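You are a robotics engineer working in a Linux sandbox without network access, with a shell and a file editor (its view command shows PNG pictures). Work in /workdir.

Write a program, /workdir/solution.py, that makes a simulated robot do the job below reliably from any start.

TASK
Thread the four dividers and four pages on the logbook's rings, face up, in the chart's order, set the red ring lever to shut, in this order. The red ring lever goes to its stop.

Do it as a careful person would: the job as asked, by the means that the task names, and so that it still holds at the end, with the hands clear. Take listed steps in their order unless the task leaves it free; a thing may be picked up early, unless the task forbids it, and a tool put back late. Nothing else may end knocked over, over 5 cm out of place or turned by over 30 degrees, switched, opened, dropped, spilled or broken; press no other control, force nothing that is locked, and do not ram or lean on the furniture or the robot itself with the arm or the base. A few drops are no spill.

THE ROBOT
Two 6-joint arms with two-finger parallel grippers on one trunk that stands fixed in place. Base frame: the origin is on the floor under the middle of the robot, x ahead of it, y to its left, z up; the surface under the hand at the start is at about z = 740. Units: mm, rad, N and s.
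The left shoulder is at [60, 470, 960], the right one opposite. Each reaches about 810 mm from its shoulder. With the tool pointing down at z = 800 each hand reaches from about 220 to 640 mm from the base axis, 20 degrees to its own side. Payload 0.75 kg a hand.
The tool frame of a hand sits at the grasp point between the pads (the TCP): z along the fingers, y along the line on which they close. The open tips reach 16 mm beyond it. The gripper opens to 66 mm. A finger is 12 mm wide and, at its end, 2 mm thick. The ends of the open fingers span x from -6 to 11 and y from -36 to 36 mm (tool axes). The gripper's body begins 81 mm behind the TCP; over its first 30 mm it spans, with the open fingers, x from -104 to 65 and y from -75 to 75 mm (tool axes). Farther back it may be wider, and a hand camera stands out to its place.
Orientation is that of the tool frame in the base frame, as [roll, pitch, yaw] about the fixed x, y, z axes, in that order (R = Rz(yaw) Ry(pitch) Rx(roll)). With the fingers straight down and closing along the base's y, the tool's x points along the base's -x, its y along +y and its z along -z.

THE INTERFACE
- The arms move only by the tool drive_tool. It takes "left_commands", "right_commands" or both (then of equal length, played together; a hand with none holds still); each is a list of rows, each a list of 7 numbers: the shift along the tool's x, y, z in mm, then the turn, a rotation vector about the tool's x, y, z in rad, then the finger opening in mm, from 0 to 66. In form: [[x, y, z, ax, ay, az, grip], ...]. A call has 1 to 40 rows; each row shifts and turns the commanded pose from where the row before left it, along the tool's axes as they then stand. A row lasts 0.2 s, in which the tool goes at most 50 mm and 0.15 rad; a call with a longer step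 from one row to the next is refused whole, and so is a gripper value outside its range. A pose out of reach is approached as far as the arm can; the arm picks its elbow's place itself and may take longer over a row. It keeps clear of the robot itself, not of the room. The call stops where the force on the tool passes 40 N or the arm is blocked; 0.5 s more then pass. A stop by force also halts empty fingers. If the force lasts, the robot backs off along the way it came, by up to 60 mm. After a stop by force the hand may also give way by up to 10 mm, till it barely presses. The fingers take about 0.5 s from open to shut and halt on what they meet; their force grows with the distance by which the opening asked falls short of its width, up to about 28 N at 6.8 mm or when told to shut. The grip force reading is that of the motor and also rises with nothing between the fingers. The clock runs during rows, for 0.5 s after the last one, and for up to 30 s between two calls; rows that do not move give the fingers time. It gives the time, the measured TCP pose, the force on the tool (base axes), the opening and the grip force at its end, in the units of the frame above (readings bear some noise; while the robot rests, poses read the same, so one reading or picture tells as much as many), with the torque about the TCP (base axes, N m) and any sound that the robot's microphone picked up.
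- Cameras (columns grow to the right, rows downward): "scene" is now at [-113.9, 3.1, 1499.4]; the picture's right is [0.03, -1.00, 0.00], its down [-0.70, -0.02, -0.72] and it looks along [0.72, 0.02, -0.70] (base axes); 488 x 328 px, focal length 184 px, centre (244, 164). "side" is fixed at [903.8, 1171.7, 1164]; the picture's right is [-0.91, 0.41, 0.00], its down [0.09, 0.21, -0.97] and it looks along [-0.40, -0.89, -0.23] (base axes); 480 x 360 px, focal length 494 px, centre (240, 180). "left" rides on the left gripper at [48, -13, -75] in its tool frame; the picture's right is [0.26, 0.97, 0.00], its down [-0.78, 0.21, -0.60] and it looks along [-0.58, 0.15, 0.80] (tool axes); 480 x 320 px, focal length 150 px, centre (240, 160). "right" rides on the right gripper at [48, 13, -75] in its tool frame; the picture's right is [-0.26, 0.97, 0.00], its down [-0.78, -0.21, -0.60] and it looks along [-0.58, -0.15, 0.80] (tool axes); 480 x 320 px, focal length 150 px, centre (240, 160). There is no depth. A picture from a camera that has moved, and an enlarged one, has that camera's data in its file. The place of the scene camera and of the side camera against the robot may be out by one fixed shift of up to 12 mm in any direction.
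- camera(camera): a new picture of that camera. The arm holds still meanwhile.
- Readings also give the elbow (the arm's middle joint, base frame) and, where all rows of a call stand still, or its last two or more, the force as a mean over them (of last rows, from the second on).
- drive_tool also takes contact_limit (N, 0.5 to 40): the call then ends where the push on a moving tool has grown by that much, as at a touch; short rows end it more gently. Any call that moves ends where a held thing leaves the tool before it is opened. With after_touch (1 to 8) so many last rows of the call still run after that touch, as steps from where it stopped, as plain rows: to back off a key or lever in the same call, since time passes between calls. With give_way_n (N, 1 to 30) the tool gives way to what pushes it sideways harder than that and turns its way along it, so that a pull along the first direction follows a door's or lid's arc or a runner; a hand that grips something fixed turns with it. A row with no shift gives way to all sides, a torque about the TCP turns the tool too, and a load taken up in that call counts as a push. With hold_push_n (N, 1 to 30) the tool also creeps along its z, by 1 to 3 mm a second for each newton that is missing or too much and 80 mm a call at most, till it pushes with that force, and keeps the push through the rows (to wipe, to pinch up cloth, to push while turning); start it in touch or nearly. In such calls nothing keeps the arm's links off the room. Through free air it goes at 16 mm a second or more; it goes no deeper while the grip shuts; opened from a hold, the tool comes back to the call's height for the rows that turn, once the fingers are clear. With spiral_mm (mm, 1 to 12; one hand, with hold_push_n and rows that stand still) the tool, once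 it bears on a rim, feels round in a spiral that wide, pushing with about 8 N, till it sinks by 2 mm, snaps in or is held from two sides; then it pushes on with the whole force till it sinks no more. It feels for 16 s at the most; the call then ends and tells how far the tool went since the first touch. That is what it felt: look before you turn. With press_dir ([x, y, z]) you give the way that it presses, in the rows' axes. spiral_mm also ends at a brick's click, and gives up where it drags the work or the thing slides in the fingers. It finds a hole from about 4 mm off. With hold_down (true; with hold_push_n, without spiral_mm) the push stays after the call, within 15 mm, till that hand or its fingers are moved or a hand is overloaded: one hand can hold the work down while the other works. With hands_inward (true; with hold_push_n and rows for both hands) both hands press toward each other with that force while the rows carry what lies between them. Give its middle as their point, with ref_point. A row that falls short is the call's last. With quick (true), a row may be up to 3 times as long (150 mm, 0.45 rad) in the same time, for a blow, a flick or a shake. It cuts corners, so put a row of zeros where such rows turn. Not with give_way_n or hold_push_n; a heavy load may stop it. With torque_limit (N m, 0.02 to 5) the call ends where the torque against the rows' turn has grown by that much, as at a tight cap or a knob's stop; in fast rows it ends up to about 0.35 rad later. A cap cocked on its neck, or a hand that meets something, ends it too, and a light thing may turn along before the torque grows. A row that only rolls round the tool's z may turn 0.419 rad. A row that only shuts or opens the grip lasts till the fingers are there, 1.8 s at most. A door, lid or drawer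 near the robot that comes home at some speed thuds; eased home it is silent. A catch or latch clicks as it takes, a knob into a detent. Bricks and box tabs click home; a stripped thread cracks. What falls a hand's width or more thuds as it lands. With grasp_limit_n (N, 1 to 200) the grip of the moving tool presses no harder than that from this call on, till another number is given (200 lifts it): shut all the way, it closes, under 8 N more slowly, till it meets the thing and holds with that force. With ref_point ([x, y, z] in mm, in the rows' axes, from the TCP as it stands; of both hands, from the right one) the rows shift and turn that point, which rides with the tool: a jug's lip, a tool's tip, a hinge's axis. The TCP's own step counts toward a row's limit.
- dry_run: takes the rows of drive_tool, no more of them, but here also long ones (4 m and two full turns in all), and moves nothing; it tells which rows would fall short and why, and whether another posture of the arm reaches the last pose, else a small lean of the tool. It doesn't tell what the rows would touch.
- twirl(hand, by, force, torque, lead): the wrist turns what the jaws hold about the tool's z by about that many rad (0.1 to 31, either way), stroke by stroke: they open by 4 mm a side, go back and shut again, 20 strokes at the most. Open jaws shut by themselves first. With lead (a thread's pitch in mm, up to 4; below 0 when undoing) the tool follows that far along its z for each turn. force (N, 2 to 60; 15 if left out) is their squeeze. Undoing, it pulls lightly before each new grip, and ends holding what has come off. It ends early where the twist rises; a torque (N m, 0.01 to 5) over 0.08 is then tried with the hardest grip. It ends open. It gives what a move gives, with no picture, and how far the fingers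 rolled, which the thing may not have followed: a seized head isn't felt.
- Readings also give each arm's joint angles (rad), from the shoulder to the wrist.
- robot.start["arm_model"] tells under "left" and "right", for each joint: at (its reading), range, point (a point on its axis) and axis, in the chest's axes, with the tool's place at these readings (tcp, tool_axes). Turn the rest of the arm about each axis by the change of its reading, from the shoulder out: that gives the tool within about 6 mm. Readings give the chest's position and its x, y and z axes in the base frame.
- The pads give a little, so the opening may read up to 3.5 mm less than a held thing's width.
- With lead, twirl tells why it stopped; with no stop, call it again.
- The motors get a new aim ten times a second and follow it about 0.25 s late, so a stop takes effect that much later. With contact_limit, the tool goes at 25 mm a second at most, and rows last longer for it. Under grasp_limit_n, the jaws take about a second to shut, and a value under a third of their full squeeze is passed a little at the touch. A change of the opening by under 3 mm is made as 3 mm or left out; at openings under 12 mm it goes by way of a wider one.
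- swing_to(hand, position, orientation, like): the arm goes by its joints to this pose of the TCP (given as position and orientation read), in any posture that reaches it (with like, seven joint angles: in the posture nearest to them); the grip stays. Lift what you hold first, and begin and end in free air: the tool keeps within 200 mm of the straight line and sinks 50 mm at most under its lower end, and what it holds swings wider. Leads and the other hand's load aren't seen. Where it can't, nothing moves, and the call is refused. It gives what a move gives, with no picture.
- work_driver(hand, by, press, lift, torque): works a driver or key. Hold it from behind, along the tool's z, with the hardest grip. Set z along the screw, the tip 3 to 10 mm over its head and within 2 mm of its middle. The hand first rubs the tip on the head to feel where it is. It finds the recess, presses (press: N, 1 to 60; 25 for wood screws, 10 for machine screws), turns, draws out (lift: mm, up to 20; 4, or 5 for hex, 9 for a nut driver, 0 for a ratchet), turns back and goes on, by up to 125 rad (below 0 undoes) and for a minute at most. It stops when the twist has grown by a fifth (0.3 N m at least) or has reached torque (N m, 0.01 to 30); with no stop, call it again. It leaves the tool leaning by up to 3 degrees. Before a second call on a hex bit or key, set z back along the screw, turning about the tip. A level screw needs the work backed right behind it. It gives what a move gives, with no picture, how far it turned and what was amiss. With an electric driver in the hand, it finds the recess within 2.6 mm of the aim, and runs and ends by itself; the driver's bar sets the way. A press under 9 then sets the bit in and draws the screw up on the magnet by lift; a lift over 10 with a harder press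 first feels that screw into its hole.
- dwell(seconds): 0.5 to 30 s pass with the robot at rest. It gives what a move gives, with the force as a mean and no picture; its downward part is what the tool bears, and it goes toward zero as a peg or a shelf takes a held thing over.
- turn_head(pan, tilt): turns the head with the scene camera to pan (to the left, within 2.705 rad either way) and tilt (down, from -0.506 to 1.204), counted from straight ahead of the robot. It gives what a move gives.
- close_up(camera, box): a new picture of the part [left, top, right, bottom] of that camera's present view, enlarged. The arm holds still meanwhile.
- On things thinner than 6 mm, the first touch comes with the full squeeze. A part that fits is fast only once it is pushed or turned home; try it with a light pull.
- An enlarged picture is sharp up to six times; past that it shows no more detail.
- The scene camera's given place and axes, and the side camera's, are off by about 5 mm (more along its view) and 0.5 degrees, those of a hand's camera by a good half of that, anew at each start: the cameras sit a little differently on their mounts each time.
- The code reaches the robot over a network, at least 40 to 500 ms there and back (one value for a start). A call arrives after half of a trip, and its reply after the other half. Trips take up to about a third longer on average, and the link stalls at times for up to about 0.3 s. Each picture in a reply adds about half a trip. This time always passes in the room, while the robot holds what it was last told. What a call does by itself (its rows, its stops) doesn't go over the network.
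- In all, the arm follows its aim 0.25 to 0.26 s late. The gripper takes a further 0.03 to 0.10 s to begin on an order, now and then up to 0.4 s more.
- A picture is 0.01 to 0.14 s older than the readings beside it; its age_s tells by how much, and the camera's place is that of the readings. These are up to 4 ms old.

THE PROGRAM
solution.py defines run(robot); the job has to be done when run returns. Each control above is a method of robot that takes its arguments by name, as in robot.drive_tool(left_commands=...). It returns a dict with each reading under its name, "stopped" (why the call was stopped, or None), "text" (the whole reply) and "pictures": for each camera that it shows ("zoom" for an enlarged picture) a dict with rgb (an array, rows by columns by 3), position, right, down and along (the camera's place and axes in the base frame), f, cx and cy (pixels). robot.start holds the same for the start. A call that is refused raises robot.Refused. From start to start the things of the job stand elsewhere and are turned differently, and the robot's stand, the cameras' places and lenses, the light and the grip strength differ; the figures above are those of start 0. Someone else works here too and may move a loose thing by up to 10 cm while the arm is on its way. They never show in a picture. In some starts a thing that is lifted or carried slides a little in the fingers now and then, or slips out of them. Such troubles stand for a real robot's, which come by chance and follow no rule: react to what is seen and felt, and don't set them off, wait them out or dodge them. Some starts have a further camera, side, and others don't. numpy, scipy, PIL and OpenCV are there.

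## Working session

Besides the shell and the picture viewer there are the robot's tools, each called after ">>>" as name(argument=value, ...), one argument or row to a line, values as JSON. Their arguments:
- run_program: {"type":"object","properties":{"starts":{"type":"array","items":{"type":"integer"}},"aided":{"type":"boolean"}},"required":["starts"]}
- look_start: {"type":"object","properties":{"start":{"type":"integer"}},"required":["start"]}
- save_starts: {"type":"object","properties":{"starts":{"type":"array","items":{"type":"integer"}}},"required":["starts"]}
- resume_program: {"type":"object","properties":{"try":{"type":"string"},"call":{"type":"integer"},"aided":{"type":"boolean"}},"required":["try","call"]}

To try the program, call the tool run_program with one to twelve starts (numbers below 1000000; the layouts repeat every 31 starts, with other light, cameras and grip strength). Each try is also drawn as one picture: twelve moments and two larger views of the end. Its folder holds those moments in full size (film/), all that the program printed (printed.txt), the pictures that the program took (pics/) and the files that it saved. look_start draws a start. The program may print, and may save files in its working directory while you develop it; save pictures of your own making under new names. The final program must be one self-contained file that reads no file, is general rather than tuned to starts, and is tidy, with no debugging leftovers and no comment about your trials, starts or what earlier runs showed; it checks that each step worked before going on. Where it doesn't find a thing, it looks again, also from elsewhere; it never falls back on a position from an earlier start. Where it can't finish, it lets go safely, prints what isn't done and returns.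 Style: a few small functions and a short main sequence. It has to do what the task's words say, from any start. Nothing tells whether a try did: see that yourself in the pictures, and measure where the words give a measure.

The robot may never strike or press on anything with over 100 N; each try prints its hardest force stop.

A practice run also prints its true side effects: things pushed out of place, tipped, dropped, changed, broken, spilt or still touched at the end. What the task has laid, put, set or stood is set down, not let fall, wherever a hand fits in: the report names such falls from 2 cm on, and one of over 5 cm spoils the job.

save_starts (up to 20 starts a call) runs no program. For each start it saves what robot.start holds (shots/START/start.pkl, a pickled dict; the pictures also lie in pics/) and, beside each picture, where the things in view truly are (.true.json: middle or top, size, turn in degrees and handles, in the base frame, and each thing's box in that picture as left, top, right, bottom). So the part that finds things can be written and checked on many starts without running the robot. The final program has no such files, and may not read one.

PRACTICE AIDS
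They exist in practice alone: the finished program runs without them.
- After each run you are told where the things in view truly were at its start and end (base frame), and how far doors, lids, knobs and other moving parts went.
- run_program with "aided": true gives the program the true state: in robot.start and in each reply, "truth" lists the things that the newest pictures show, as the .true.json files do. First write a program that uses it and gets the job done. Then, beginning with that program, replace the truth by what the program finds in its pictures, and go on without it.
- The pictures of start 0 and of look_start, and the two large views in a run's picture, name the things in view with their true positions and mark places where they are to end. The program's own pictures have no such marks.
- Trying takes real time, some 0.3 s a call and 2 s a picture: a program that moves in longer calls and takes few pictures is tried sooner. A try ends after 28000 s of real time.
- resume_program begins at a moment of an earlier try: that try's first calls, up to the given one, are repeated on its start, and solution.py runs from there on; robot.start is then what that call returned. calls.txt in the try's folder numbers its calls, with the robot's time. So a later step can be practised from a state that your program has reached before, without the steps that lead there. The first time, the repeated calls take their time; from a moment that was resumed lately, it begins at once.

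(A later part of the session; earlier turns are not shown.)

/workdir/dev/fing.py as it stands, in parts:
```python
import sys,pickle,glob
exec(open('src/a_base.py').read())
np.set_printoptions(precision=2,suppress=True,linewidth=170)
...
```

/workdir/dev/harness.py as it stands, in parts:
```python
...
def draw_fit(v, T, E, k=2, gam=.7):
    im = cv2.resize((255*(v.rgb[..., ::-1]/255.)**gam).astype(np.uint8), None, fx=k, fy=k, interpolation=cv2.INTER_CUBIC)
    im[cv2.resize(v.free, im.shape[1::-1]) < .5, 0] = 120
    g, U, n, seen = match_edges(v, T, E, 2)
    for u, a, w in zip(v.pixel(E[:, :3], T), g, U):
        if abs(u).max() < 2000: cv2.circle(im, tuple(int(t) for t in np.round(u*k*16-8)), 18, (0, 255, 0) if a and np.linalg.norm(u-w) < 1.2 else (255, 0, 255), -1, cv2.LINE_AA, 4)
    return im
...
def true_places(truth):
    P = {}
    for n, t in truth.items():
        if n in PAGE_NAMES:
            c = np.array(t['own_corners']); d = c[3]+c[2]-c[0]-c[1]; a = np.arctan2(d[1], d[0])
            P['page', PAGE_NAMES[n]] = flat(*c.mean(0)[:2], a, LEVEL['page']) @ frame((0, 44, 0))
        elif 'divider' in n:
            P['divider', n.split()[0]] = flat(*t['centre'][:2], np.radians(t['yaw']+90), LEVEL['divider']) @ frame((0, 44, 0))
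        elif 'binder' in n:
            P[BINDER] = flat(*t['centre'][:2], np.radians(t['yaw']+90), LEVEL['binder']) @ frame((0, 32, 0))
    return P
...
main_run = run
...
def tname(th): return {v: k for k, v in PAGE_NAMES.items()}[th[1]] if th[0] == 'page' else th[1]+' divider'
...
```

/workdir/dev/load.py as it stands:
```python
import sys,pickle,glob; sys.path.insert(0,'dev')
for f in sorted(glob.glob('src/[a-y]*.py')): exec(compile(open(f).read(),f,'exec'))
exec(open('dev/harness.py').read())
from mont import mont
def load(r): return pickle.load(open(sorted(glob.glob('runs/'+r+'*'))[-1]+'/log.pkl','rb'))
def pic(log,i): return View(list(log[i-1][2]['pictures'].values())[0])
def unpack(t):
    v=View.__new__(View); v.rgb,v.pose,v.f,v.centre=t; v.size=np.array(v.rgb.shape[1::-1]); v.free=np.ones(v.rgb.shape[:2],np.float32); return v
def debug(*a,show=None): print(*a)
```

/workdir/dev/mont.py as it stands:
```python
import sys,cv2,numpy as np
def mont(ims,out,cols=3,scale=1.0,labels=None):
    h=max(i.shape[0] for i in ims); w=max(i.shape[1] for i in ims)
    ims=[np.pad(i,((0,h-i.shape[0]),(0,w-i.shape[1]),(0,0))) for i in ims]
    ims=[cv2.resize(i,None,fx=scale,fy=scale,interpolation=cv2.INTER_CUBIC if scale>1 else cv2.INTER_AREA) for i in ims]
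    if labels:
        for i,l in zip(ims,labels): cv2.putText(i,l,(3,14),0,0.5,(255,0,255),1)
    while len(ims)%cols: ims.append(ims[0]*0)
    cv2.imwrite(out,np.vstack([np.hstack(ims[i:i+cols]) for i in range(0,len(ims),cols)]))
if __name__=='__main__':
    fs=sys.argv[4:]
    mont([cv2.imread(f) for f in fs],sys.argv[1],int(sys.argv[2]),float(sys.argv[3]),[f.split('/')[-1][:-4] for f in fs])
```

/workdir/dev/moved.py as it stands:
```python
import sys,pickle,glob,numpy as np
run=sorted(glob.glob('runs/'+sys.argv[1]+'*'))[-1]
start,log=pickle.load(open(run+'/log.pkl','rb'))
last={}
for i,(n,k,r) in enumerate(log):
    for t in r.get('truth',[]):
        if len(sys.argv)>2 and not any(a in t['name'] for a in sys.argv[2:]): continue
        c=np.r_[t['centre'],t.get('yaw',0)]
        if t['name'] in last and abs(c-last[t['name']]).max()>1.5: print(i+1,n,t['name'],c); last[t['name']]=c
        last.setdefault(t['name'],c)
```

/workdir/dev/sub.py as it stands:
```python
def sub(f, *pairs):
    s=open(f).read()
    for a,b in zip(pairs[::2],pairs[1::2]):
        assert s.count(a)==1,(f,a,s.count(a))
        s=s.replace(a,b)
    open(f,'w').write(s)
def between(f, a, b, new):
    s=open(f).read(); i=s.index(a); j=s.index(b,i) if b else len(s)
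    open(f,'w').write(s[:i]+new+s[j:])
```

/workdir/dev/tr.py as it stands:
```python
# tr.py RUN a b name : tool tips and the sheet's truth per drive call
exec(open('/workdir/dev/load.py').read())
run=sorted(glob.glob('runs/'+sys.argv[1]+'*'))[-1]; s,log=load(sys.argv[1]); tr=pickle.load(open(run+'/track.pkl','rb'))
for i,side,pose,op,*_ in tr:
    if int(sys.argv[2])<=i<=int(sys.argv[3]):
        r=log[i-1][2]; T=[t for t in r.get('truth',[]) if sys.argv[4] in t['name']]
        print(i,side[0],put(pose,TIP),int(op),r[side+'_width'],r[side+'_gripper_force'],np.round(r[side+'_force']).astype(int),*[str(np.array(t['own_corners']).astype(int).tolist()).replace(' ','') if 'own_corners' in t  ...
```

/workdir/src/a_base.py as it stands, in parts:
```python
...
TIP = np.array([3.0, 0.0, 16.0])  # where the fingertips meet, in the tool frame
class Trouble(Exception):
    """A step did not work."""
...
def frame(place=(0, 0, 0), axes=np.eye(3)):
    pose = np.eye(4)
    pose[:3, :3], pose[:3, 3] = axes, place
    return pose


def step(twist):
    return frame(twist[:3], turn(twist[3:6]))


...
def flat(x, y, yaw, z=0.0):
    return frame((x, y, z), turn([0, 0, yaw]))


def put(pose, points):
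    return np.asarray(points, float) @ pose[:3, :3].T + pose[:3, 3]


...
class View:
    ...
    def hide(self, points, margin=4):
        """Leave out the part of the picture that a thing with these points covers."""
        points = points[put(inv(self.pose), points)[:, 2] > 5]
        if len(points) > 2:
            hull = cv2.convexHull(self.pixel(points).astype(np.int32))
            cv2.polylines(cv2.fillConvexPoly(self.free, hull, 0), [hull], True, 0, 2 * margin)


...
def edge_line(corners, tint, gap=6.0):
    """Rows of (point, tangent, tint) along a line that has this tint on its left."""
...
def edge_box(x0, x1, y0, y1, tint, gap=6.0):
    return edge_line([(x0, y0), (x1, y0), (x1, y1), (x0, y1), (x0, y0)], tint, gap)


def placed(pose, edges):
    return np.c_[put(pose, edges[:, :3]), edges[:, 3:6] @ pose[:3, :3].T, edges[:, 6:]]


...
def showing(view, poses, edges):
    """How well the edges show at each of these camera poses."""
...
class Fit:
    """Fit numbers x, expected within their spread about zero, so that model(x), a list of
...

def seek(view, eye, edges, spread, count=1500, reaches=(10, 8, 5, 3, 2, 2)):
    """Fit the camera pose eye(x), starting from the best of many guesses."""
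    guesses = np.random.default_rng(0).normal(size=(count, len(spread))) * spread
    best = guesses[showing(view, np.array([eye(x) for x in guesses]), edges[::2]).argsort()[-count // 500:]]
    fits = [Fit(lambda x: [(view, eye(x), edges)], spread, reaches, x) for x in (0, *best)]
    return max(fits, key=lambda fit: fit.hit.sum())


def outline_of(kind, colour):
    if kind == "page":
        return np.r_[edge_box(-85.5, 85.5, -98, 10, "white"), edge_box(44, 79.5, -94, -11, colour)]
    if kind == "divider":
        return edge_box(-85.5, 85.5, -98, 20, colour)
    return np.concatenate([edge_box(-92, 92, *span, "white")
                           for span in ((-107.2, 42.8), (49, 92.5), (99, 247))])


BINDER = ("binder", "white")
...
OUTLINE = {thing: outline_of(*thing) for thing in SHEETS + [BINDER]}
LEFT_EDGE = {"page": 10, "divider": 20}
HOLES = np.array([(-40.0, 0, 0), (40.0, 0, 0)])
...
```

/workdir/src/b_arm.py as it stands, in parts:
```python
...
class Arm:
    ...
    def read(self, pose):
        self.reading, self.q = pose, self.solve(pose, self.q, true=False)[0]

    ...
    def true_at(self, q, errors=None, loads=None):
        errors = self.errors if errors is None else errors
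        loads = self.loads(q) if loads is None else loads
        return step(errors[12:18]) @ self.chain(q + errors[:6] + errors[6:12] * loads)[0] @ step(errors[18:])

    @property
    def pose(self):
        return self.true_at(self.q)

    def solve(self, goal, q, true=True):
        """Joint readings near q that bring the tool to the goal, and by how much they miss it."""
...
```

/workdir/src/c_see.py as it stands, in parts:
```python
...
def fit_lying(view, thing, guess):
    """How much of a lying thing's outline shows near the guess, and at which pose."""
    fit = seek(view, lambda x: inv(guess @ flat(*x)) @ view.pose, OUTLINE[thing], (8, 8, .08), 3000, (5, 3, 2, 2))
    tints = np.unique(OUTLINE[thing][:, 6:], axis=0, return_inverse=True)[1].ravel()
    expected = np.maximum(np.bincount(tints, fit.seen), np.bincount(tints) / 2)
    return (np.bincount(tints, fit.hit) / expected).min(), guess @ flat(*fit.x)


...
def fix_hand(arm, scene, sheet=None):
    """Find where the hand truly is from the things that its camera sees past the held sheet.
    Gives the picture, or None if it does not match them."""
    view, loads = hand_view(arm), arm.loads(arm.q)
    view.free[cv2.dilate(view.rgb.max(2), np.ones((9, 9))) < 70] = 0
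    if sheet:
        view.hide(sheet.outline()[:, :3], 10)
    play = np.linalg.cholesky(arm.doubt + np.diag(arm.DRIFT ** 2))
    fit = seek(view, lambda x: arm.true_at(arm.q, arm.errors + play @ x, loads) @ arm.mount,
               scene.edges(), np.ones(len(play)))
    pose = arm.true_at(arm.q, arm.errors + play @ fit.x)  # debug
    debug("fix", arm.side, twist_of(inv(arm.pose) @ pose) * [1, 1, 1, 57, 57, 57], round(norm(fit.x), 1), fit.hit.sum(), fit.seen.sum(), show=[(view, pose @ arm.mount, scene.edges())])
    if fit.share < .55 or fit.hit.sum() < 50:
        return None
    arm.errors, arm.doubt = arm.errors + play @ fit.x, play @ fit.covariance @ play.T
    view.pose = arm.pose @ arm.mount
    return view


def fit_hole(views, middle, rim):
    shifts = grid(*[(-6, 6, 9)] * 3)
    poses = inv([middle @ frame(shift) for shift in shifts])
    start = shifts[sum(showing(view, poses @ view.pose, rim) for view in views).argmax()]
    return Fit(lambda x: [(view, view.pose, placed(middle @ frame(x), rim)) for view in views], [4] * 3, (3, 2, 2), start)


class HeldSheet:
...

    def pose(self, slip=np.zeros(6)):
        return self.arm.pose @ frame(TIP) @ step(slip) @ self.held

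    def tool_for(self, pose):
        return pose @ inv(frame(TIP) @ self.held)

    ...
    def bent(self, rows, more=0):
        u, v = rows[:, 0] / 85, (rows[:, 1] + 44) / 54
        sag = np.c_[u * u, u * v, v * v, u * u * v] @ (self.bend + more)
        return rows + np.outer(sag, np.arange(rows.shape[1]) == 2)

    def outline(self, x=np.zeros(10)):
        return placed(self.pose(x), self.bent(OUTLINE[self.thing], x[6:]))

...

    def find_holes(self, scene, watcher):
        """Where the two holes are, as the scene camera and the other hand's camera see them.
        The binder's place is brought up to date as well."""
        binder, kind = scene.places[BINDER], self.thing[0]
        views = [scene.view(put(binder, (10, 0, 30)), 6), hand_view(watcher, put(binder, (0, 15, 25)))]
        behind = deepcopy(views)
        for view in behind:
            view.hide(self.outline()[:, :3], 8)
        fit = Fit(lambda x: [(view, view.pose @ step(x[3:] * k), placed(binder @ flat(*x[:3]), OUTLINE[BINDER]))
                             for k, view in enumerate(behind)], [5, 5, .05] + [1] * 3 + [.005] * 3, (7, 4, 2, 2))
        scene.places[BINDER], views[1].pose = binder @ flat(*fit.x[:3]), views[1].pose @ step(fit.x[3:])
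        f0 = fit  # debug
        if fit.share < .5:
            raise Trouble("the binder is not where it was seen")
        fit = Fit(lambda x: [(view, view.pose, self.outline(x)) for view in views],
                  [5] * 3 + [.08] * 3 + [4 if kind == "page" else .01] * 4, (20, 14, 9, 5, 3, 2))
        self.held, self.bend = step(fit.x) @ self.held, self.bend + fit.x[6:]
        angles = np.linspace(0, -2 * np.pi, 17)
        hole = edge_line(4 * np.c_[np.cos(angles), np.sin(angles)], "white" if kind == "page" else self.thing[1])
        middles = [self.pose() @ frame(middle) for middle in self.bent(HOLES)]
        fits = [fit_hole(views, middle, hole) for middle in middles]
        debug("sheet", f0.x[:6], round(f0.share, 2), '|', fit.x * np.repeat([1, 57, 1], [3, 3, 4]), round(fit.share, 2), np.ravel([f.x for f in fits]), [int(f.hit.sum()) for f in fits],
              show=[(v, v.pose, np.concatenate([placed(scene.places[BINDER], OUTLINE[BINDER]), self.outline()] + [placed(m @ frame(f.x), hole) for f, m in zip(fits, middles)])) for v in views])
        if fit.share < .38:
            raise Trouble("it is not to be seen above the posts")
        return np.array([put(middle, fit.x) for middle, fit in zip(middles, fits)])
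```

```bash
cd /workdir; grep "grip ('page\|locate" runs/028_start15/dbg.txt | head -4; python3 dev/tr.py 028_start15 80 92 "shut down"; awk '$1>333 && $1<356' runs/028_start27/dbg.txt | cut -c1-120; awk '$1>198 && $1<209' runs/028_start27/dbg.txt | cut -c1-120; python3 dev/mont.py /tmp/a.png 2 .55 runs/028_start15/fit091_locate_0.jpg runs/028_start27/fit341_fix_0.jpg runs/028_start27/fit20[0-5]_fix_0.jpg
```

```text
38 locate [-1.7 -3.2  7.  -0.1 -0.3 -0.8] 0.92
73 grip ('page', 'blue') [12.   4.  78.  60.   0.  26.   4.5 10.6]
91 locate [ 10.3   6.5   6.4 -21.8  -4.  -34.1] 0.57
104 locate [ 9.4  3.2 20.  -1.3 -0.9 30.6] 0.54
80 r [ 261.  -363.2  776.1] 26 25.5 0.0 [ 1 -2 -3] [[244,-254,761],[244,-362,762],[415,-362,762],[415,-254,762]]
81 r [ 262.1 -354.8  764.4] 26 25.5 0.0 [ 1  1 -2] [[244,-254,761],[244,-362,762],[415,-362,762],[415,-254,762]]
82 r [ 266.4 -356.3  767.2] 26 25.5 0.1 [0 0 0] [[244,-254,761],[244,-362,762],[415,-362,762],[415,-254,762]]
83 r [ 261.4 -355.   765.5] 26 25.5 0.1 [-1  1 -1] [[244,-254,761],[244,-362,762],[415,-362,762],[415,-254,762]]
84 r [ 265.9 -348.1  758. ] 26 25.5 0.1 [0 1 0] [[246,-254,760],[247,-362,759],[417,-361,762],[416,-253,763]]
85 r [ 264.1 -348.3  758.1] 0 1.4 33.5 [0 0 0] [[251,-261,740],[247,-350,759],[400,-336,776],[377,-234,799]]
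86 r [ 302.6 -318.3  990.6] 0 1.4 33.3 [ 0  1 -4] [[312,-235,948],[285,-320,991],[416,-387,961],[447,-294,915]]
87 r [ 359.5  -64.8 1012.1] 0 1.3 32.9 [-4 -3  0] [[401,13,980],[352,-68,1019],[366,-155,877],[415,-69,834]]
88 l [ 360.5   78.1 1003.2] 56 56.0 0.0 [2 0 3] [[402,14,979],[353,-66,1019],[368,-154,877],[419,-70,834]]
92 l [361.4 114.1 995.3] 56 56.0 0.1 [ 5 -3 -3] [[403,15,979],[354,-66,1019],[368,-154,878],[419,-70,834]]
334 check ('binder', 'white') 0.98 [-0. -0. -0.]
335 check ('page', 'green') 0.85 [-1.8 -0.2 -2. ]
336 check ('divider', 'yellow') 0.93 [-0. -0.  0.]
337 grip ('divider', 'yellow') [12.   1.  30.  36.   0.  34.   9.  13.8]
339 fix left [ 1.4 -0.6 -0.1  0.1  0.1 -0.3] 1.2 84 91
341 fix left [ 0.8  0.6 -0.1 -0.1  0.1 -0.1] 0.5 48 55
348 check ('binder', 'white') 0.98 [-0. -0. -0.]
349 check ('divider', 'yellow') 0.62 [-9.3 -0.7 -2.1]
350 check ('divider', 'yellow') 0.93 [ 0. -0. -0.]
351 grip ('divider', 'yellow') [12.   1.  30.  36.   0.  34.   9.  13.8]
353 fix left [-0.1 -0.2 -0.  -0.  -0.  -0.1] 0.3 83 89
355 fix left [ 0.9  0.8 -0.3 -0.2  0.2 -0. ] 0.7 49 55
201 sheet [-0.  -0.  -0.  -0.  -0.1  0.4] 0.93 | [-0.1  0.3  0.  -0.  -0.   0.1 -0.  -0.   0.  -0. ] 0.87 [ 0.2 -0.2 -0.
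201 holes [-0.1  0.2  7.   0.1 -0.1  7.3]
204 sheet [-0.1  0.1  0.  -0.  -0.3  0.4] 0.92 | [ 0.7  0.7  0.2 -2.6  0.1  0.2 -0.  -0.   0.  -0. ] 0.88 [ 0.1 -0.3 -0.
204 holes [ 6.7  4.3 -2.3  6.8  2.9 -1.9]
204 HOLES ('divider', 'green') 0 [ 6.7  4.3 -2.3  6.8  2.9 -1.9][ WARN:0@0.016] global loadsave.cpp:275 findDecoder imread_('runs/028_start27/fit20[0-5]_fix_0.jpg'): can't open/read file: check file path/integrity
Traceback (most recent call last):
  File "/workdir/dev/mont.py", line 12, in <module>
    mont([cv2.imread(f) for f in fs],sys.argv[1],int(sys.argv[2]),float(sys.argv[3]),[f.split('/')[-1][:-4] for f in fs])
    ~~~~^^^^^^^^^^^^^^^^^^^^^^^^^^^^^^^^^^^^^^^^^^^^^^^^^^^^^^^^^^^^^^^^^^^^^^^^^^^^^^^^^^^^^^^^^^^^^^^^^^^^^^^^^^^^^^^^^
  File "/workdir/dev/mont.py", line 3, in mont
    h=max(i.shape[0] for i in ims); w=max(i.shape[1] for i in ims)
  File "/workdir/dev/mont.py", line 3, in <genexpr>
    h=max(i.shape[0] for i in ims); w=max(i.shape[1] for i in ims)
          ^^^^^^^
AttributeError: 'NoneType' object has no attribute 'shape'
```

View /tmp/a.png

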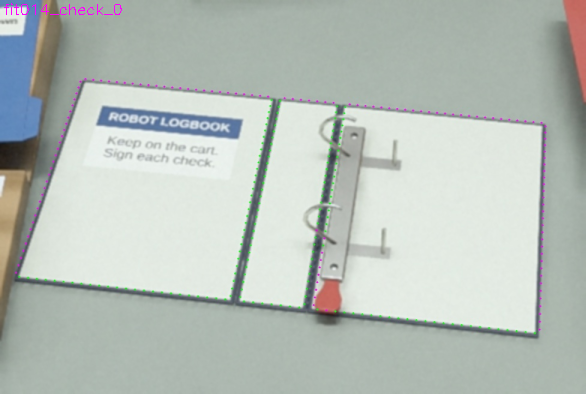

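```bash
cd /workdir && python3 dev/tr.py 028_start27 196 209 "green div"; python3 dev/moved.py 028_start27 "logbook binder";  python3 dev/moved.py 028_start13 "logbook binder"; grep " lay" runs/028_start13/dbg.txt | xargs; python3 dev/moved.py 028_start15 "logbook binder"; python3 dev/mont.py /tmp/a.png 2 .55 runs/028_start15/fit091_locate_0.jpg runs/028_start27/fit341_fix_0.jpg
```

```text
196 r [ 436.7 -158.4  825.7] 0 0.4 32.5 [0 1 0] ([434.0, -127.0, 804.0], -96.0, 35)
199 r [ 435.9 -157.2  826.7] 0 0.4 32.8 [-2  1  0] ([434.0, -125.0, 805.0], -97.0, 35)
202 r [ 442.6 -157.4  812.8] 0 0.6 33.1 [2 2 2] ([441.0, -124.0, 794.0], -97.0, 31)
205 r [ 439.8 -161.1  814.4] 0 0.4 32.5 [1 0 1] ([438.0, -128.0, 794.0], -97.0, 33)
208 l [458.4 -16.5 912.6] 66 65.7 0.1 [-1  2 -3] ([438.0, -128.0, 794.0], -97.0, 33)
209 l [ 333.3  466.9 1028.6] 66 65.7 0.0 [4 0 2] ([437.0, -128.0, 794.0], -97.0, 33)
61 drive_tool logbook binder [ 437. -125.  756.  -95.]
65 drive_tool logbook binder [ 435. -122.  756.  -96.]
205 drive_tool logbook binder [ 435. -129.  756.  -96.]
280 drive_tool logbook binder [ 433. -130.  756.  -96.]
65 drive_tool logbook binder [ 480. -128.  756.  -91.]
197 drive_tool logbook binder [ 480. -126.  756.  -90.]
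201 drive_tool logbook binder [ 474. -116.  756.  -93.]
63 lay [-30. -86. 18.] 137 lay [-30. -86. 13.] 199 lay [-30. -86. 13.] 257 lay [ -0. -86. 13.] 311 lay [ 0. -86. 13.] 384 lay [ 0. -86. 13.] 454 lay [ 0. -86. 13.] 553 lay [ -0. -86. 13.]
66 drive_tool logbook binder [ 443. -125.  756.  -95.]
```

View /tmp/a.png

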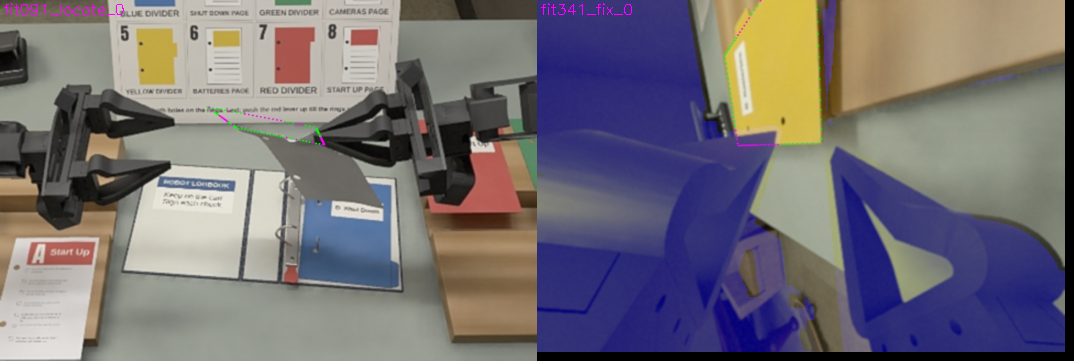

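```bash
cd /workdir && for s in 22 13; do grep "HOLES ('page', 'red\| lay\|pitch" runs/028_start$s/dbg.txt | awk '$1>490' | cut -c1-90; done; python3 dev/tr.py 028_start22 538 552 "start up"; python3 dev/tr.py 028_start13 546 557 "start up"; grep -h "HOLES" runs/028_*/dbg.txt | awk '{print $3,$5}' | sort | uniq -c | xargs; a=$(ls runs/028_start22/fit*sheet* | tail -2); b=$(ls runs/028_start13/fit*sheet* | tail -2); python3 dev/mont.py /tmp/a.png 2 .6 $a $b
```

```text
518 pitch 30
548 HOLES ('page', 'red') 0 [ -3.8   3.1  -8.3   3.1  -1.8 -11.1]
548 pitch 57
548 lay [ -0. -86.  13.]
495 pitch 21
521 HOLES ('page', 'red') 0 [ -1.5  -4.9  -5.3   6.   -3.  -15.6]
550 HOLES ('page', 'red') 0 [  0.9   0.7 -15.3   4.9  -0.1 -14.1]
553 HOLES ('page', 'red') 1 [ -1.4  -0.2 -16.4   2.2   0.3 -14. ]
553 pitch 36
553 lay [ -0. -86.  13.]
538 r [505.9 -76.3 835.5] 0 1.5 28.7 [ 3  1 -2] [[418,-30,764],[415,-105,840],[585,-98,848],[585,-10,785]]
541 r [505.4 -76.2 835.7] 0 1.5 29.0 [-1  0  0] [[417,-29,765],[415,-105,841],[584,-98,848],[584,-10,785]]
542 r [506.6 -75.8 835.8] 0 1.5 29.1 [-5 -2  0] [[418,-29,765],[416,-105,841],[585,-97,849],[585,-10,786]]
543 r [505.7 -77.4 835. ] 0 1.5 29.1 [1 2 0] [[417,-31,764],[415,-106,840],[585,-99,848],[584,-11,785]]
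546 r [506.5 -83.1 818.1] 0 1.5 29.0 [ 3  2 -1] [[418,-27,754],[416,-113,819],[585,-105,832],[586,-18,769]]
549 r [506.1 -83.5 817.7] 30 30.3 0.0 [0 0 0] [[417,-20,751],[419,-120,790],[584,-113,803],[584,-13,762]]
550 r [ 516.7 -123.4  773. ] 30 30.3 0.0 [ 4  1 -1] [[402,-17,768],[422,-121,753],[589,-86,752],[568,16,779]]
551 r [ 513.9 -138.5  886.4] 30 30.3 0.1 [-1 -1 -3] [[402,-17,768],[422,-121,753],[589,-86,752],[568,16,779]]
552 l [ 331.   468.7 1026.2] 66 66.0 0.1 [5 0 2] [[402,-17,768],[422,-121,753],[589,-86,752],[568,16,779]]
548 r [ 458.9 -160.6  809.4] 0 1.3 28.0 [ 2  0 -1] [[387,-74,750],[381,-176,785],[543,-177,816],[551,-85,762]]
551 r [ 457.3 -161.2  808. ] 0 1.3 28.0 [ 2  0 -1] [[384,-75,749],[379,-178,783],[542,-177,815],[549,-83,763]]
554 r [ 457.4 -161.1  808.3] 30 30.4 0.0 [-1 -1  0] [[384,-74,749],[383,-180,768],[545,-181,794],[549,-78,763]]
555 r [ 466.6 -199.3  775.2] 30 30.4 0.1 [ 1  0 -1] [[379,-70,769],[380,-176,753],[551,-172,752],[548,-67,775]]
556 r [ 465.2 -221.7  890.4] 30 30.4 0.1 [ 0  1 -3] [[379,-70,769],[380,-176,753],[551,-172,752],[548,-67,775]]
557 l [ 332.2  468.  1028.9] 66 65.5 0.0 [5 0 2] [[379,-70,769],[380,-176,753],[551,-172,752],[548,-67,775]]
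20 (divider, 0 21 (page, 0 9 (page, 1 5 (page, 2 4 (page, 3
```

View /tmp/a.png

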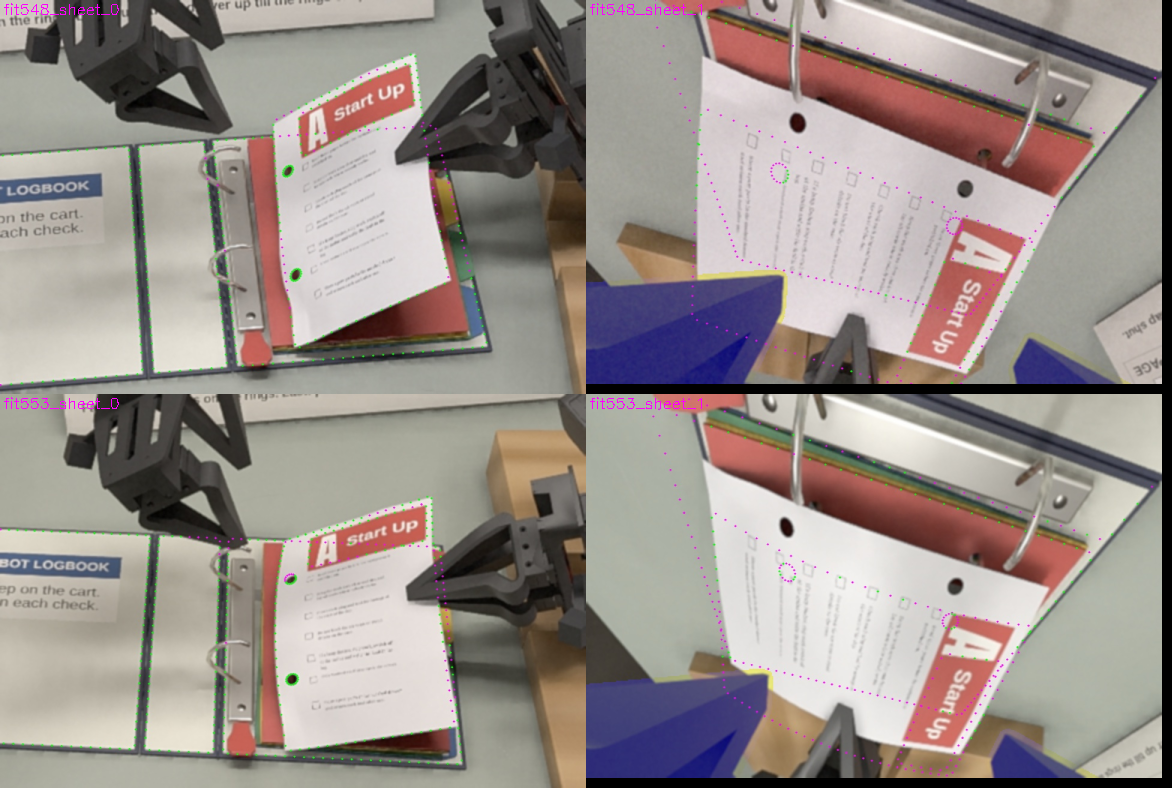

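```bash
cd /workdir && cat > dev/replay.py <<'E'
# replay.py RUN : rerun the current src on a logged run, and save the state before each find_holes / locate
exec(open('/workdir/dev/load.py').read())
import copy
class Fake:
    Refused=KeyError
    def __init__(s,start,log): s.start,s.log,s.i,s.truth=start,log,0,{}
    def __getattr__(s,name):
        if name.startswith('__'): raise AttributeError
        def f(**k):
            if s.i>=len(s.log): raise EOFError
            n,kk,r=s.log[s.i]; s.i+=1
            if n!=name: print('diverged',s.i,n,name); raise EOFError
            return r
        return f
    def __deepcopy__(s,memo): return None
if __name__=='__main__' and sys.argv[0].endswith('replay.py'):
    def debug(*a,**k): pass
    def lever_snap(job,g): job.left.robot.camera(camera='right')
    S=[]
    def wrap(name):
        old=getattr(HeldSheet,name)
        def f(self,*a):
            c=copy.deepcopy((self,)+a)
            for o in (c[0].arm,)+c[1:]: o.whole.rgb=o.whole.free=None
            S.append((name,R.i,c)); return old(self,*a)
        setattr(HeldSheet,name,f)
    wrap('find_holes'); wrap('locate')
    R=Fake(*load(sys.argv[1]))
    try: main_run(R)
    except EOFError: pass
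    os.makedirs('cases',exist_ok=True)
    pickle.dump([(n,i,c,R.log[i:i+2]) for n,i,c in S],open(f'cases/{sys.argv[1]}.pkl','wb')); print(sys.argv[1],len(S),R.i,len(R.log))
E
time (for s in 22 13 15 29 8 27; do echo 028_start$s; done | xargs -P2 -n1 python3 dev/replay.py | grep -v "^trying\|^Stopped\|^All"); grep "sheet" runs/028_start22/dbg.txt | awk '$1>510' | sed 's/.*|//' | head -4;  grep "sheet" runs/028_start13/dbg.txt | awk '$1>490' | sed 's/.*|//' | head -4
```

```text
028_start13 63 604 604
028_start22 60 599 599
028_start15 10 160 160
028_start29 64 587 587
028_start8 57 544 544
028_start27 36 405 405
 [ 0.9 -7.3  2.3 -5.9  0.7 -6.3 -5.1  5.6 -2.6 -1.2] 0.64 [ 4.7  3.1 -5.6 -4.  -1.8  3.8] [18, 22]
 [-4.8 -0.5  0.7 -1.2 -0.4 -0.4 -0.6  0.2  0.3 -0.4] 0.6 [-5.3 -3.3  3.9  2.6  2.5 -2.7] [15, 20]
 [ 4.8  0.  -0.4  0.8  0.3  0.6  0.7 -0.5 -0.2  0.3] 0.63 [-4.2 -3.4  5.   4.5  3.8 -5.2] [17, 19]
 [ 0.8  0.1 -0.1  0.   0.2  0.3  0.5 -0.2 -0.3  0.2] 0.64 [-4.  -3.   5.5  4.9  4.  -5.6] [19, 20]
 [-4.7 -6.9  0.9 -4.4 -1.2  3.2 -3.2 -5.3 -2.6 -1.8] 0.66 [-0.9  1.3 -1.2  7.5  5.7  6. ] [18, 13]
 [-0.1 -0.5 -0.9  0.6 -0.2  0.6 -0.1 -1.1  0.1  0.3] 0.64 [-0.6 -0.5 -1.5  3.1  3.8 -5.1] [13, 14]
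 [ 1.3 -1.8 -0.4 -0.6 -0.1  0.4 -0.3 -0.4  0.5 -0.8] 0.64 [-0.3  0.7 -2.   3.9  3.9 -6.8] [18, 13]
 [ 0.3  0.3  0.   0.2  0.1 -0.   0.2 -0.1 -0.4  0.5] 0.65 [-4.1 -2.2  3.7  3.   2.8 -5. ] [21, 12]
real	5m51.936s
user	10m30.215s
sys	0m11.510s
```

```bash
cd /workdir && python3 - <<'E'
exec(open('/workdir/dev/sub.py').read())
between('src/a_base.py','def seek(','def outline_of','''def seek(model, spread, count=1500, reaches=(10, 8, 5, 3, 2, 2)):
    """The best of several fits, started from the most promising of many guesses."""
    def scores(guesses):
        return sum(showing(parts[0][0], np.array([part[1] for part in parts]), parts[0][2])
                   for parts in zip(*map(model, guesses)))

    guesses = np.random.default_rng(0).normal(size=(count, len(spread))) * spread
    guesses[0] = 0
    fits = [Fit(model, spread, reaches, x) for x in (0, *guesses[scores(guesses).argsort()[-count // 500:]])]
    return max(fits, key=lambda fit: scores([fit.x])[0])


''')
sub('src/c_see.py',"seek(view, lambda x: inv(guess @ flat(*x)) @ view.pose, OUTLINE[thing], (8, 8, .08), 3000, (5, 3, 2, 2))",
"seek(lambda x: [(view, inv(guess @ flat(*x)) @ view.pose, OUTLINE[thing])], (8, 8, .08), 2000, (5, 3, 2, 2))",
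'''seek(view, lambda x: arm.true_at(arm.q, arm.errors + play @ x, loads) @ arm.mount,
               scene.edges(), np.ones(len(play)))''','''seek(lambda x: [(view, arm.true_at(arm.q, arm.errors + play @ x, loads) @ arm.mount, edges)], np.ones(len(play)))''',
"    play = np.linalg.cholesky(arm.doubt + np.diag(arm.DRIFT ** 2))","    play, edges = np.linalg.cholesky(arm.doubt + np.diag(arm.DRIFT ** 2)), scene.edges()")
between('src/c_see.py','    def pose(self, slip','    def tool_for','''    def pose(self):
        return self.arm.pose @ frame(TIP) @ self.held

''')
between('src/c_see.py','    def outline(self','    def find_holes','''    def outline(self):
        return put(self.pose(), self.bent(OUTLINE[self.thing][:, :3]))

    def fit_to(self, views, edges, spread, count, least):
        """Find how it has slid and turned in the fingers (six numbers) and how it is bent (four)."""
        fingertips = self.arm.pose @ frame(TIP)

        def model(x):
            back, shape = inv(fingertips @ step(x) @ self.held), self.bent(edges, x[6:])
            return [(view, back @ view.pose, shape) for view in views]

        fit = seek(model, spread, count)
        debug("sheet", fit.x * np.repeat([1, 57, 1], [3, 3, 4]), round(fit.share, 2), show=model(fit.x))
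        if fit.share < least:
            raise Trouble("it is not to be seen in the fingers")
        self.held, self.bend = step(fit.x) @ self.held, self.bend + fit.x[6:]

    def locate(self, scene):
        kind, view = self.thing[0], scene.view(put(self.pose(), (0, -44, 0)), 3)
        spread = np.repeat((6, .25, 1.5) if kind == "page" else (6, .1, .01), (3, 3, 4))
        self.fit_to([view], edge_box(-85.5, 85.5, -98, LEFT_EDGE[kind], "any"), spread, 15000, .66)

''')
between('src/c_see.py','        f0 = fit  # debug',None,'''        debug("binder", fit.x[:6], round(fit.share, 2))
        angles = np.linspace(0, -2 * np.pi, 17)
        rim = edge_line(4 * np.c_[np.cos(angles), np.sin(angles)], "white" if kind == "page" else self.thing[1])
        edges = np.concatenate([OUTLINE[self.thing]] + [placed(frame(hole), rim[::2]) for hole in HOLES])
        self.fit_to(views, edges, np.repeat((4, .13, 4) if kind == "page" else (4, .06, .01), (3, 3, 4)), 4000, .5)
        middles = [self.pose() @ frame(middle) for middle in self.bent(HOLES)]
        fits = [fit_hole(views, middle, rim) for middle in middles]
        debug("rims", np.ravel([f.x for f in fits]), [f.hit.reshape(2, -1).sum(1).tolist() for f in fits])
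        return np.array([put(middle, fit.x) for middle, fit in zip(middles, fits)])
''')
sub('src/c_see.py',"view.hide(sheet.outline()[:, :3], 10)","view.hide(sheet.outline(), 10)","view.hide(self.outline()[:, :3], 8)","view.hide(self.outline(), 8)",
'''        scene.places[BINDER], views[1].pose =''','''        if fit.share < .5:
            raise Trouble("the binder is not where it was seen")
        scene.places[BINDER], views[1].pose =''',
'''        fit = Fit(lambda x: [(view, view.pose @ step(x[3:] * k), placed(binder @ flat(*x[:3]), OUTLINE[BINDER]))
                             for k, view in enumerate(behind)], [5, 5, .05] + [1] * 3 + [.005] * 3, (7, 4, 2, 2))''',
'''        fit = seek(lambda x: [(view, inv(binder @ flat(*x[:3])) @ view.pose @ step(x[3:] * k), OUTLINE[BINDER])
                              for k, view in enumerate(behind)], [5, 5, .03] + [1] * 3 + [.005] * 3, 1000, (7, 4, 2, 2))''')
E
cat > dev/t_cases.py <<'E'
exec(open('/workdir/dev/replay.py').read())
C=[(-85.5,10,0),(-85.5,-98,0),(85.5,-98,0),(85.5,10,0)]
run=sys.argv[1]; out=[]
def debug(*a,show=None):
    D[a[0]]=a[1:]
    for k,p in enumerate(show or []): cv2.imwrite(f'/tmp/c_{run}_{i}_{k}.jpg',draw_fit(*p))
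for name,i,c,log in pickle.load(open(f'cases/{run}.pkl','rb')):
    if len(sys.argv)>2 and name!=sys.argv[2]: continue
    R=Fake(None,log); D={}
    for o in (c[0].arm,)+c[1:]: o.robot=R
    T=[t for t in log[0][2]['truth'] if t['name']==tname(c[0].thing)]
    t=time.time()
    try: h=getattr(c[0],name)(*c[1:])
    except Trouble as e: print(run[9:],i,name,c[0].thing,'TROUBLE',e,D.get('sheet')); continue
    e=None
    if T and 'own_corners' in T[0]: e=put(c[0].pose(),c[0].bent(np.array(C)))-T[0]['own_corners']
    out.append((name,i,c[0].thing,D,e,h))
off=np.median([o[4].mean(0) for o in out if o[4] is not None],0)
for name,i,th,D,e,h in out:
    err=-1 if e is None else norm(e-off,axis=1)[[0,3]].max()
    if name=='locate': print(run[9:],i,'L',th[0][:3],'share',D['sheet'][1],'err',round(err,1))
    else: print(run[9:],i,'H',th[0][:3],'share',D['sheet'][1],'err',round(err,1),'rimoff',round(abs(D['rims'][0]).max(),1),'hits',np.min(D['rims'][1]),'d',round(norm(h[0]-h[1]),1))
E
time (for s in 22 13 15 29 8 27; do echo 028_start$s; done | xargs -P2 -n1 python3 dev/t_cases.py > /tmp/cases.txt); wc -l /tmp/cases.txt; awk '/TROUBLE/ || $6<.72 || $8>7 || ($3=="H" && ($10>3 || $12<6 || $14<78.5 || $14>81.5))' /tmp/cases.txt | head -50
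```

```text
290 /tmp/cases.txt
22 123 H pag share 0.71 err 3.7 rimoff 1.1 hits 15 d 79.6
22 341 L pag share 0.75 err 40.5
22 503 L pag share 0.96 err 29.0
22 516 H pag share 0.64 err 12.4 rimoff 5.6 hits 3 d 74.2
22 520 H pag share 0.58 err 16.9 rimoff 5.3 hits 3 d 87.9
22 525 H pag share 0.61 err 13.6 rimoff 5.7 hits 2 d 89.4
22 528 H pag share 0.62 err 12.5 rimoff 6.0 hits 3 d 89.3
22 533 H pag share 0.63 err 10.6 rimoff 5.3 hits 2 d 88.4
22 538 H pag share 0.64 err 11.0 rimoff 5.4 hits 1 d 88.5
22 543 H pag share 0.64 err 12.2 rimoff 5.6 hits 2 d 88.9
22 546 H pag share 0.56 err 11.2 rimoff 7.1 hits 4 d 89.4
13 88 L pag share 0.93 err 7.8
13 129 H pag share 0.73 err 11.9 rimoff 1.8 hits 10 d 79.5
13 132 H pag share 0.72 err 13.4 rimoff 1.8 hits 11 d 79.1
13 135 H pag share 0.69 err 13.1 rimoff 2.6 hits 12 d 79.5
13 239 H pag share 0.81 err 10.3 rimoff 0.4 hits 13 d 79.4
13 243 H pag share 0.78 err 11.1 rimoff 1.0 hits 11 d 79.4
13 248 H pag share 0.73 err 11.1 rimoff 1.1 hits 12 d 79.6
13 252 H pag share 0.71 err 10.6 rimoff 1.1 hits 10 d 79.5
13 255 H pag share 0.7 err 10.4 rimoff 1.4 hits 10 d 79.1
13 339 L pag share 0.73 err 7.8
13 367 H pag share 0.68 err 8.7 rimoff 0.8 hits 10 d 79.6
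13 376 H pag share 0.67 err 5.7 rimoff 1.7 hits 9 d 78.8
13 382 H pag share 0.79 err 7.2 rimoff 1.4 hits 14 d 79.8
13 493 H pag share 0.62 err 8.4 rimoff 7.3 hits 3 d 89.9
13 497 H pag share 0.62 err 8.1 rimoff 5.1 hits 4 d 75.2
13 501 H pag share 0.59 err 9.1 rimoff 4.6 hits 3 d 88.0
13 504 H pag share 0.61 err 9.0 rimoff 6.1 hits 3 d 85.3
13 507 H pag share 0.65 err 8.0 rimoff 7.0 hits 3 d 85.3
13 512 H pag share 0.59 err 10.3 rimoff 5.3 hits 2 d 88.7
13 516 H pag share 0.58 err 10.8 rimoff 4.7 hits 3 d 88.4
13 519 H pag share 0.57 err 24.0 rimoff 5.2 hits 2 d 82.1
13 522 H pag share 0.61 err 8.4 rimoff 4.9 hits 4 d 80.0
13 527 H pag share 0.57 err 10.8 rimoff 7.5 hits 3 d 80.5
13 532 H pag share 0.59 err 10.3 rimoff 6.5 hits 3 d 89.4
13 537 H pag share 0.57 err 10.2 rimoff 4.2 hits 3 d 85.4
13 542 H pag share 0.59 err 10.0 rimoff 4.6 hits 1 d 85.9
13 545 H pag share 0.58 err 9.6 rimoff 5.0 hits 2 d 88.6
13 548 H pag share 0.57 err 9.2 rimoff 3.8 hits 2 d 82.2
13 551 H pag share 0.57 err 10.2 rimoff 7.7 hits 4 d 83.7
15 90 L pag share 0.75 err 7.2
15 103 L pag share 0.84 err 104.8
15 116 L pag share 0.8 err 8.6
29 248 H pag share 0.65 err 8.1 rimoff 5.0 hits 9 d 78.4
29 251 H pag share 0.7 err 11.3 rimoff 2.8 hits 12 d 79.3
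29 364 H pag share 0.71 err 6.5 rimoff 1.2 hits 9 d 79.1
29 368 H pag share 0.69 err 3.7 rimoff 1.7 hits 8 d 78.2
29 373 H pag share 0.7 err 4.1 rimoff 1.5 hits 8 d 78.3
29 378 H pag share 0.69 err 3.8 rimoff 1.7 hits 8 d 78.4
29 383 H pag share 0.69 err 3.6 rimoff 1.7 hits 8 d 78.2
real	2m37.958s
user	4m37.263s
sys	0m4.458s
```

```bash
cd /workdir && grep "fix left" runs/028_start22/dbg.txt | tail -3; grep "fix left" runs/028_start13/dbg.txt | tail -2; grep " L " /tmp/cases.txt | awk '$8>5 || $6<.78' | xargs -d'\n' -n2; python3 dev/mont.py /tmp/a.png 2 .55 /tmp/c_028_start22_341_0.jpg /tmp/c_028_start22_503_0.jpg /tmp/c_028_start15_103_0.jpg runs/028_start22/fit514_fix_0.jpg
```

```text
489 fix left [ 0.  -0.5  0.2 -0.   0.1 -0. ] 0.6 222 311
502 fix left [-21.8 -10.5  -2.7   1.5  -2.9  -0.7] 6.3 54 97
514 fix left [ 6.2  2.2  0.6 -0.   0.7  0.5] 2.4 90 136
479 fix left [-16.8  -7.3  -1.9   0.9  -2.4  -0.2] 4.9 78 114
491 fix left [9.2 2.  0.5 0.  0.8 0.3] 3.0 84 138
22 341 L pag share 0.75 err 40.5 22 503 L pag share 0.96 err 29.0
13 88 L pag share 0.93 err 7.8 13 339 L pag share 0.73 err 7.8
13 342 L pag share 0.96 err 5.6 15 90 L pag share 0.75 err 7.2
15 103 L pag share 0.84 err 104.8 15 116 L pag share 0.8 err 8.6
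15 129 L pag share 0.76 err 6.0 15 142 L pag share 0.83 err 6.9
29 218 L pag share 0.95 err 6.7 29 336 L pag share 0.9 err 5.2
29 339 L pag share 0.93 err 5.5 8 85 L pag share 0.98 err 7.5
8 211 L pag share 0.83 err 62.8 8 318 L pag share 0.97 err 6.9
27 89 L pag share 0.87 err 10.2 27 92 L pag share 0.92 err 10.6
27 103 L pag share 0.8 err 5.1
```

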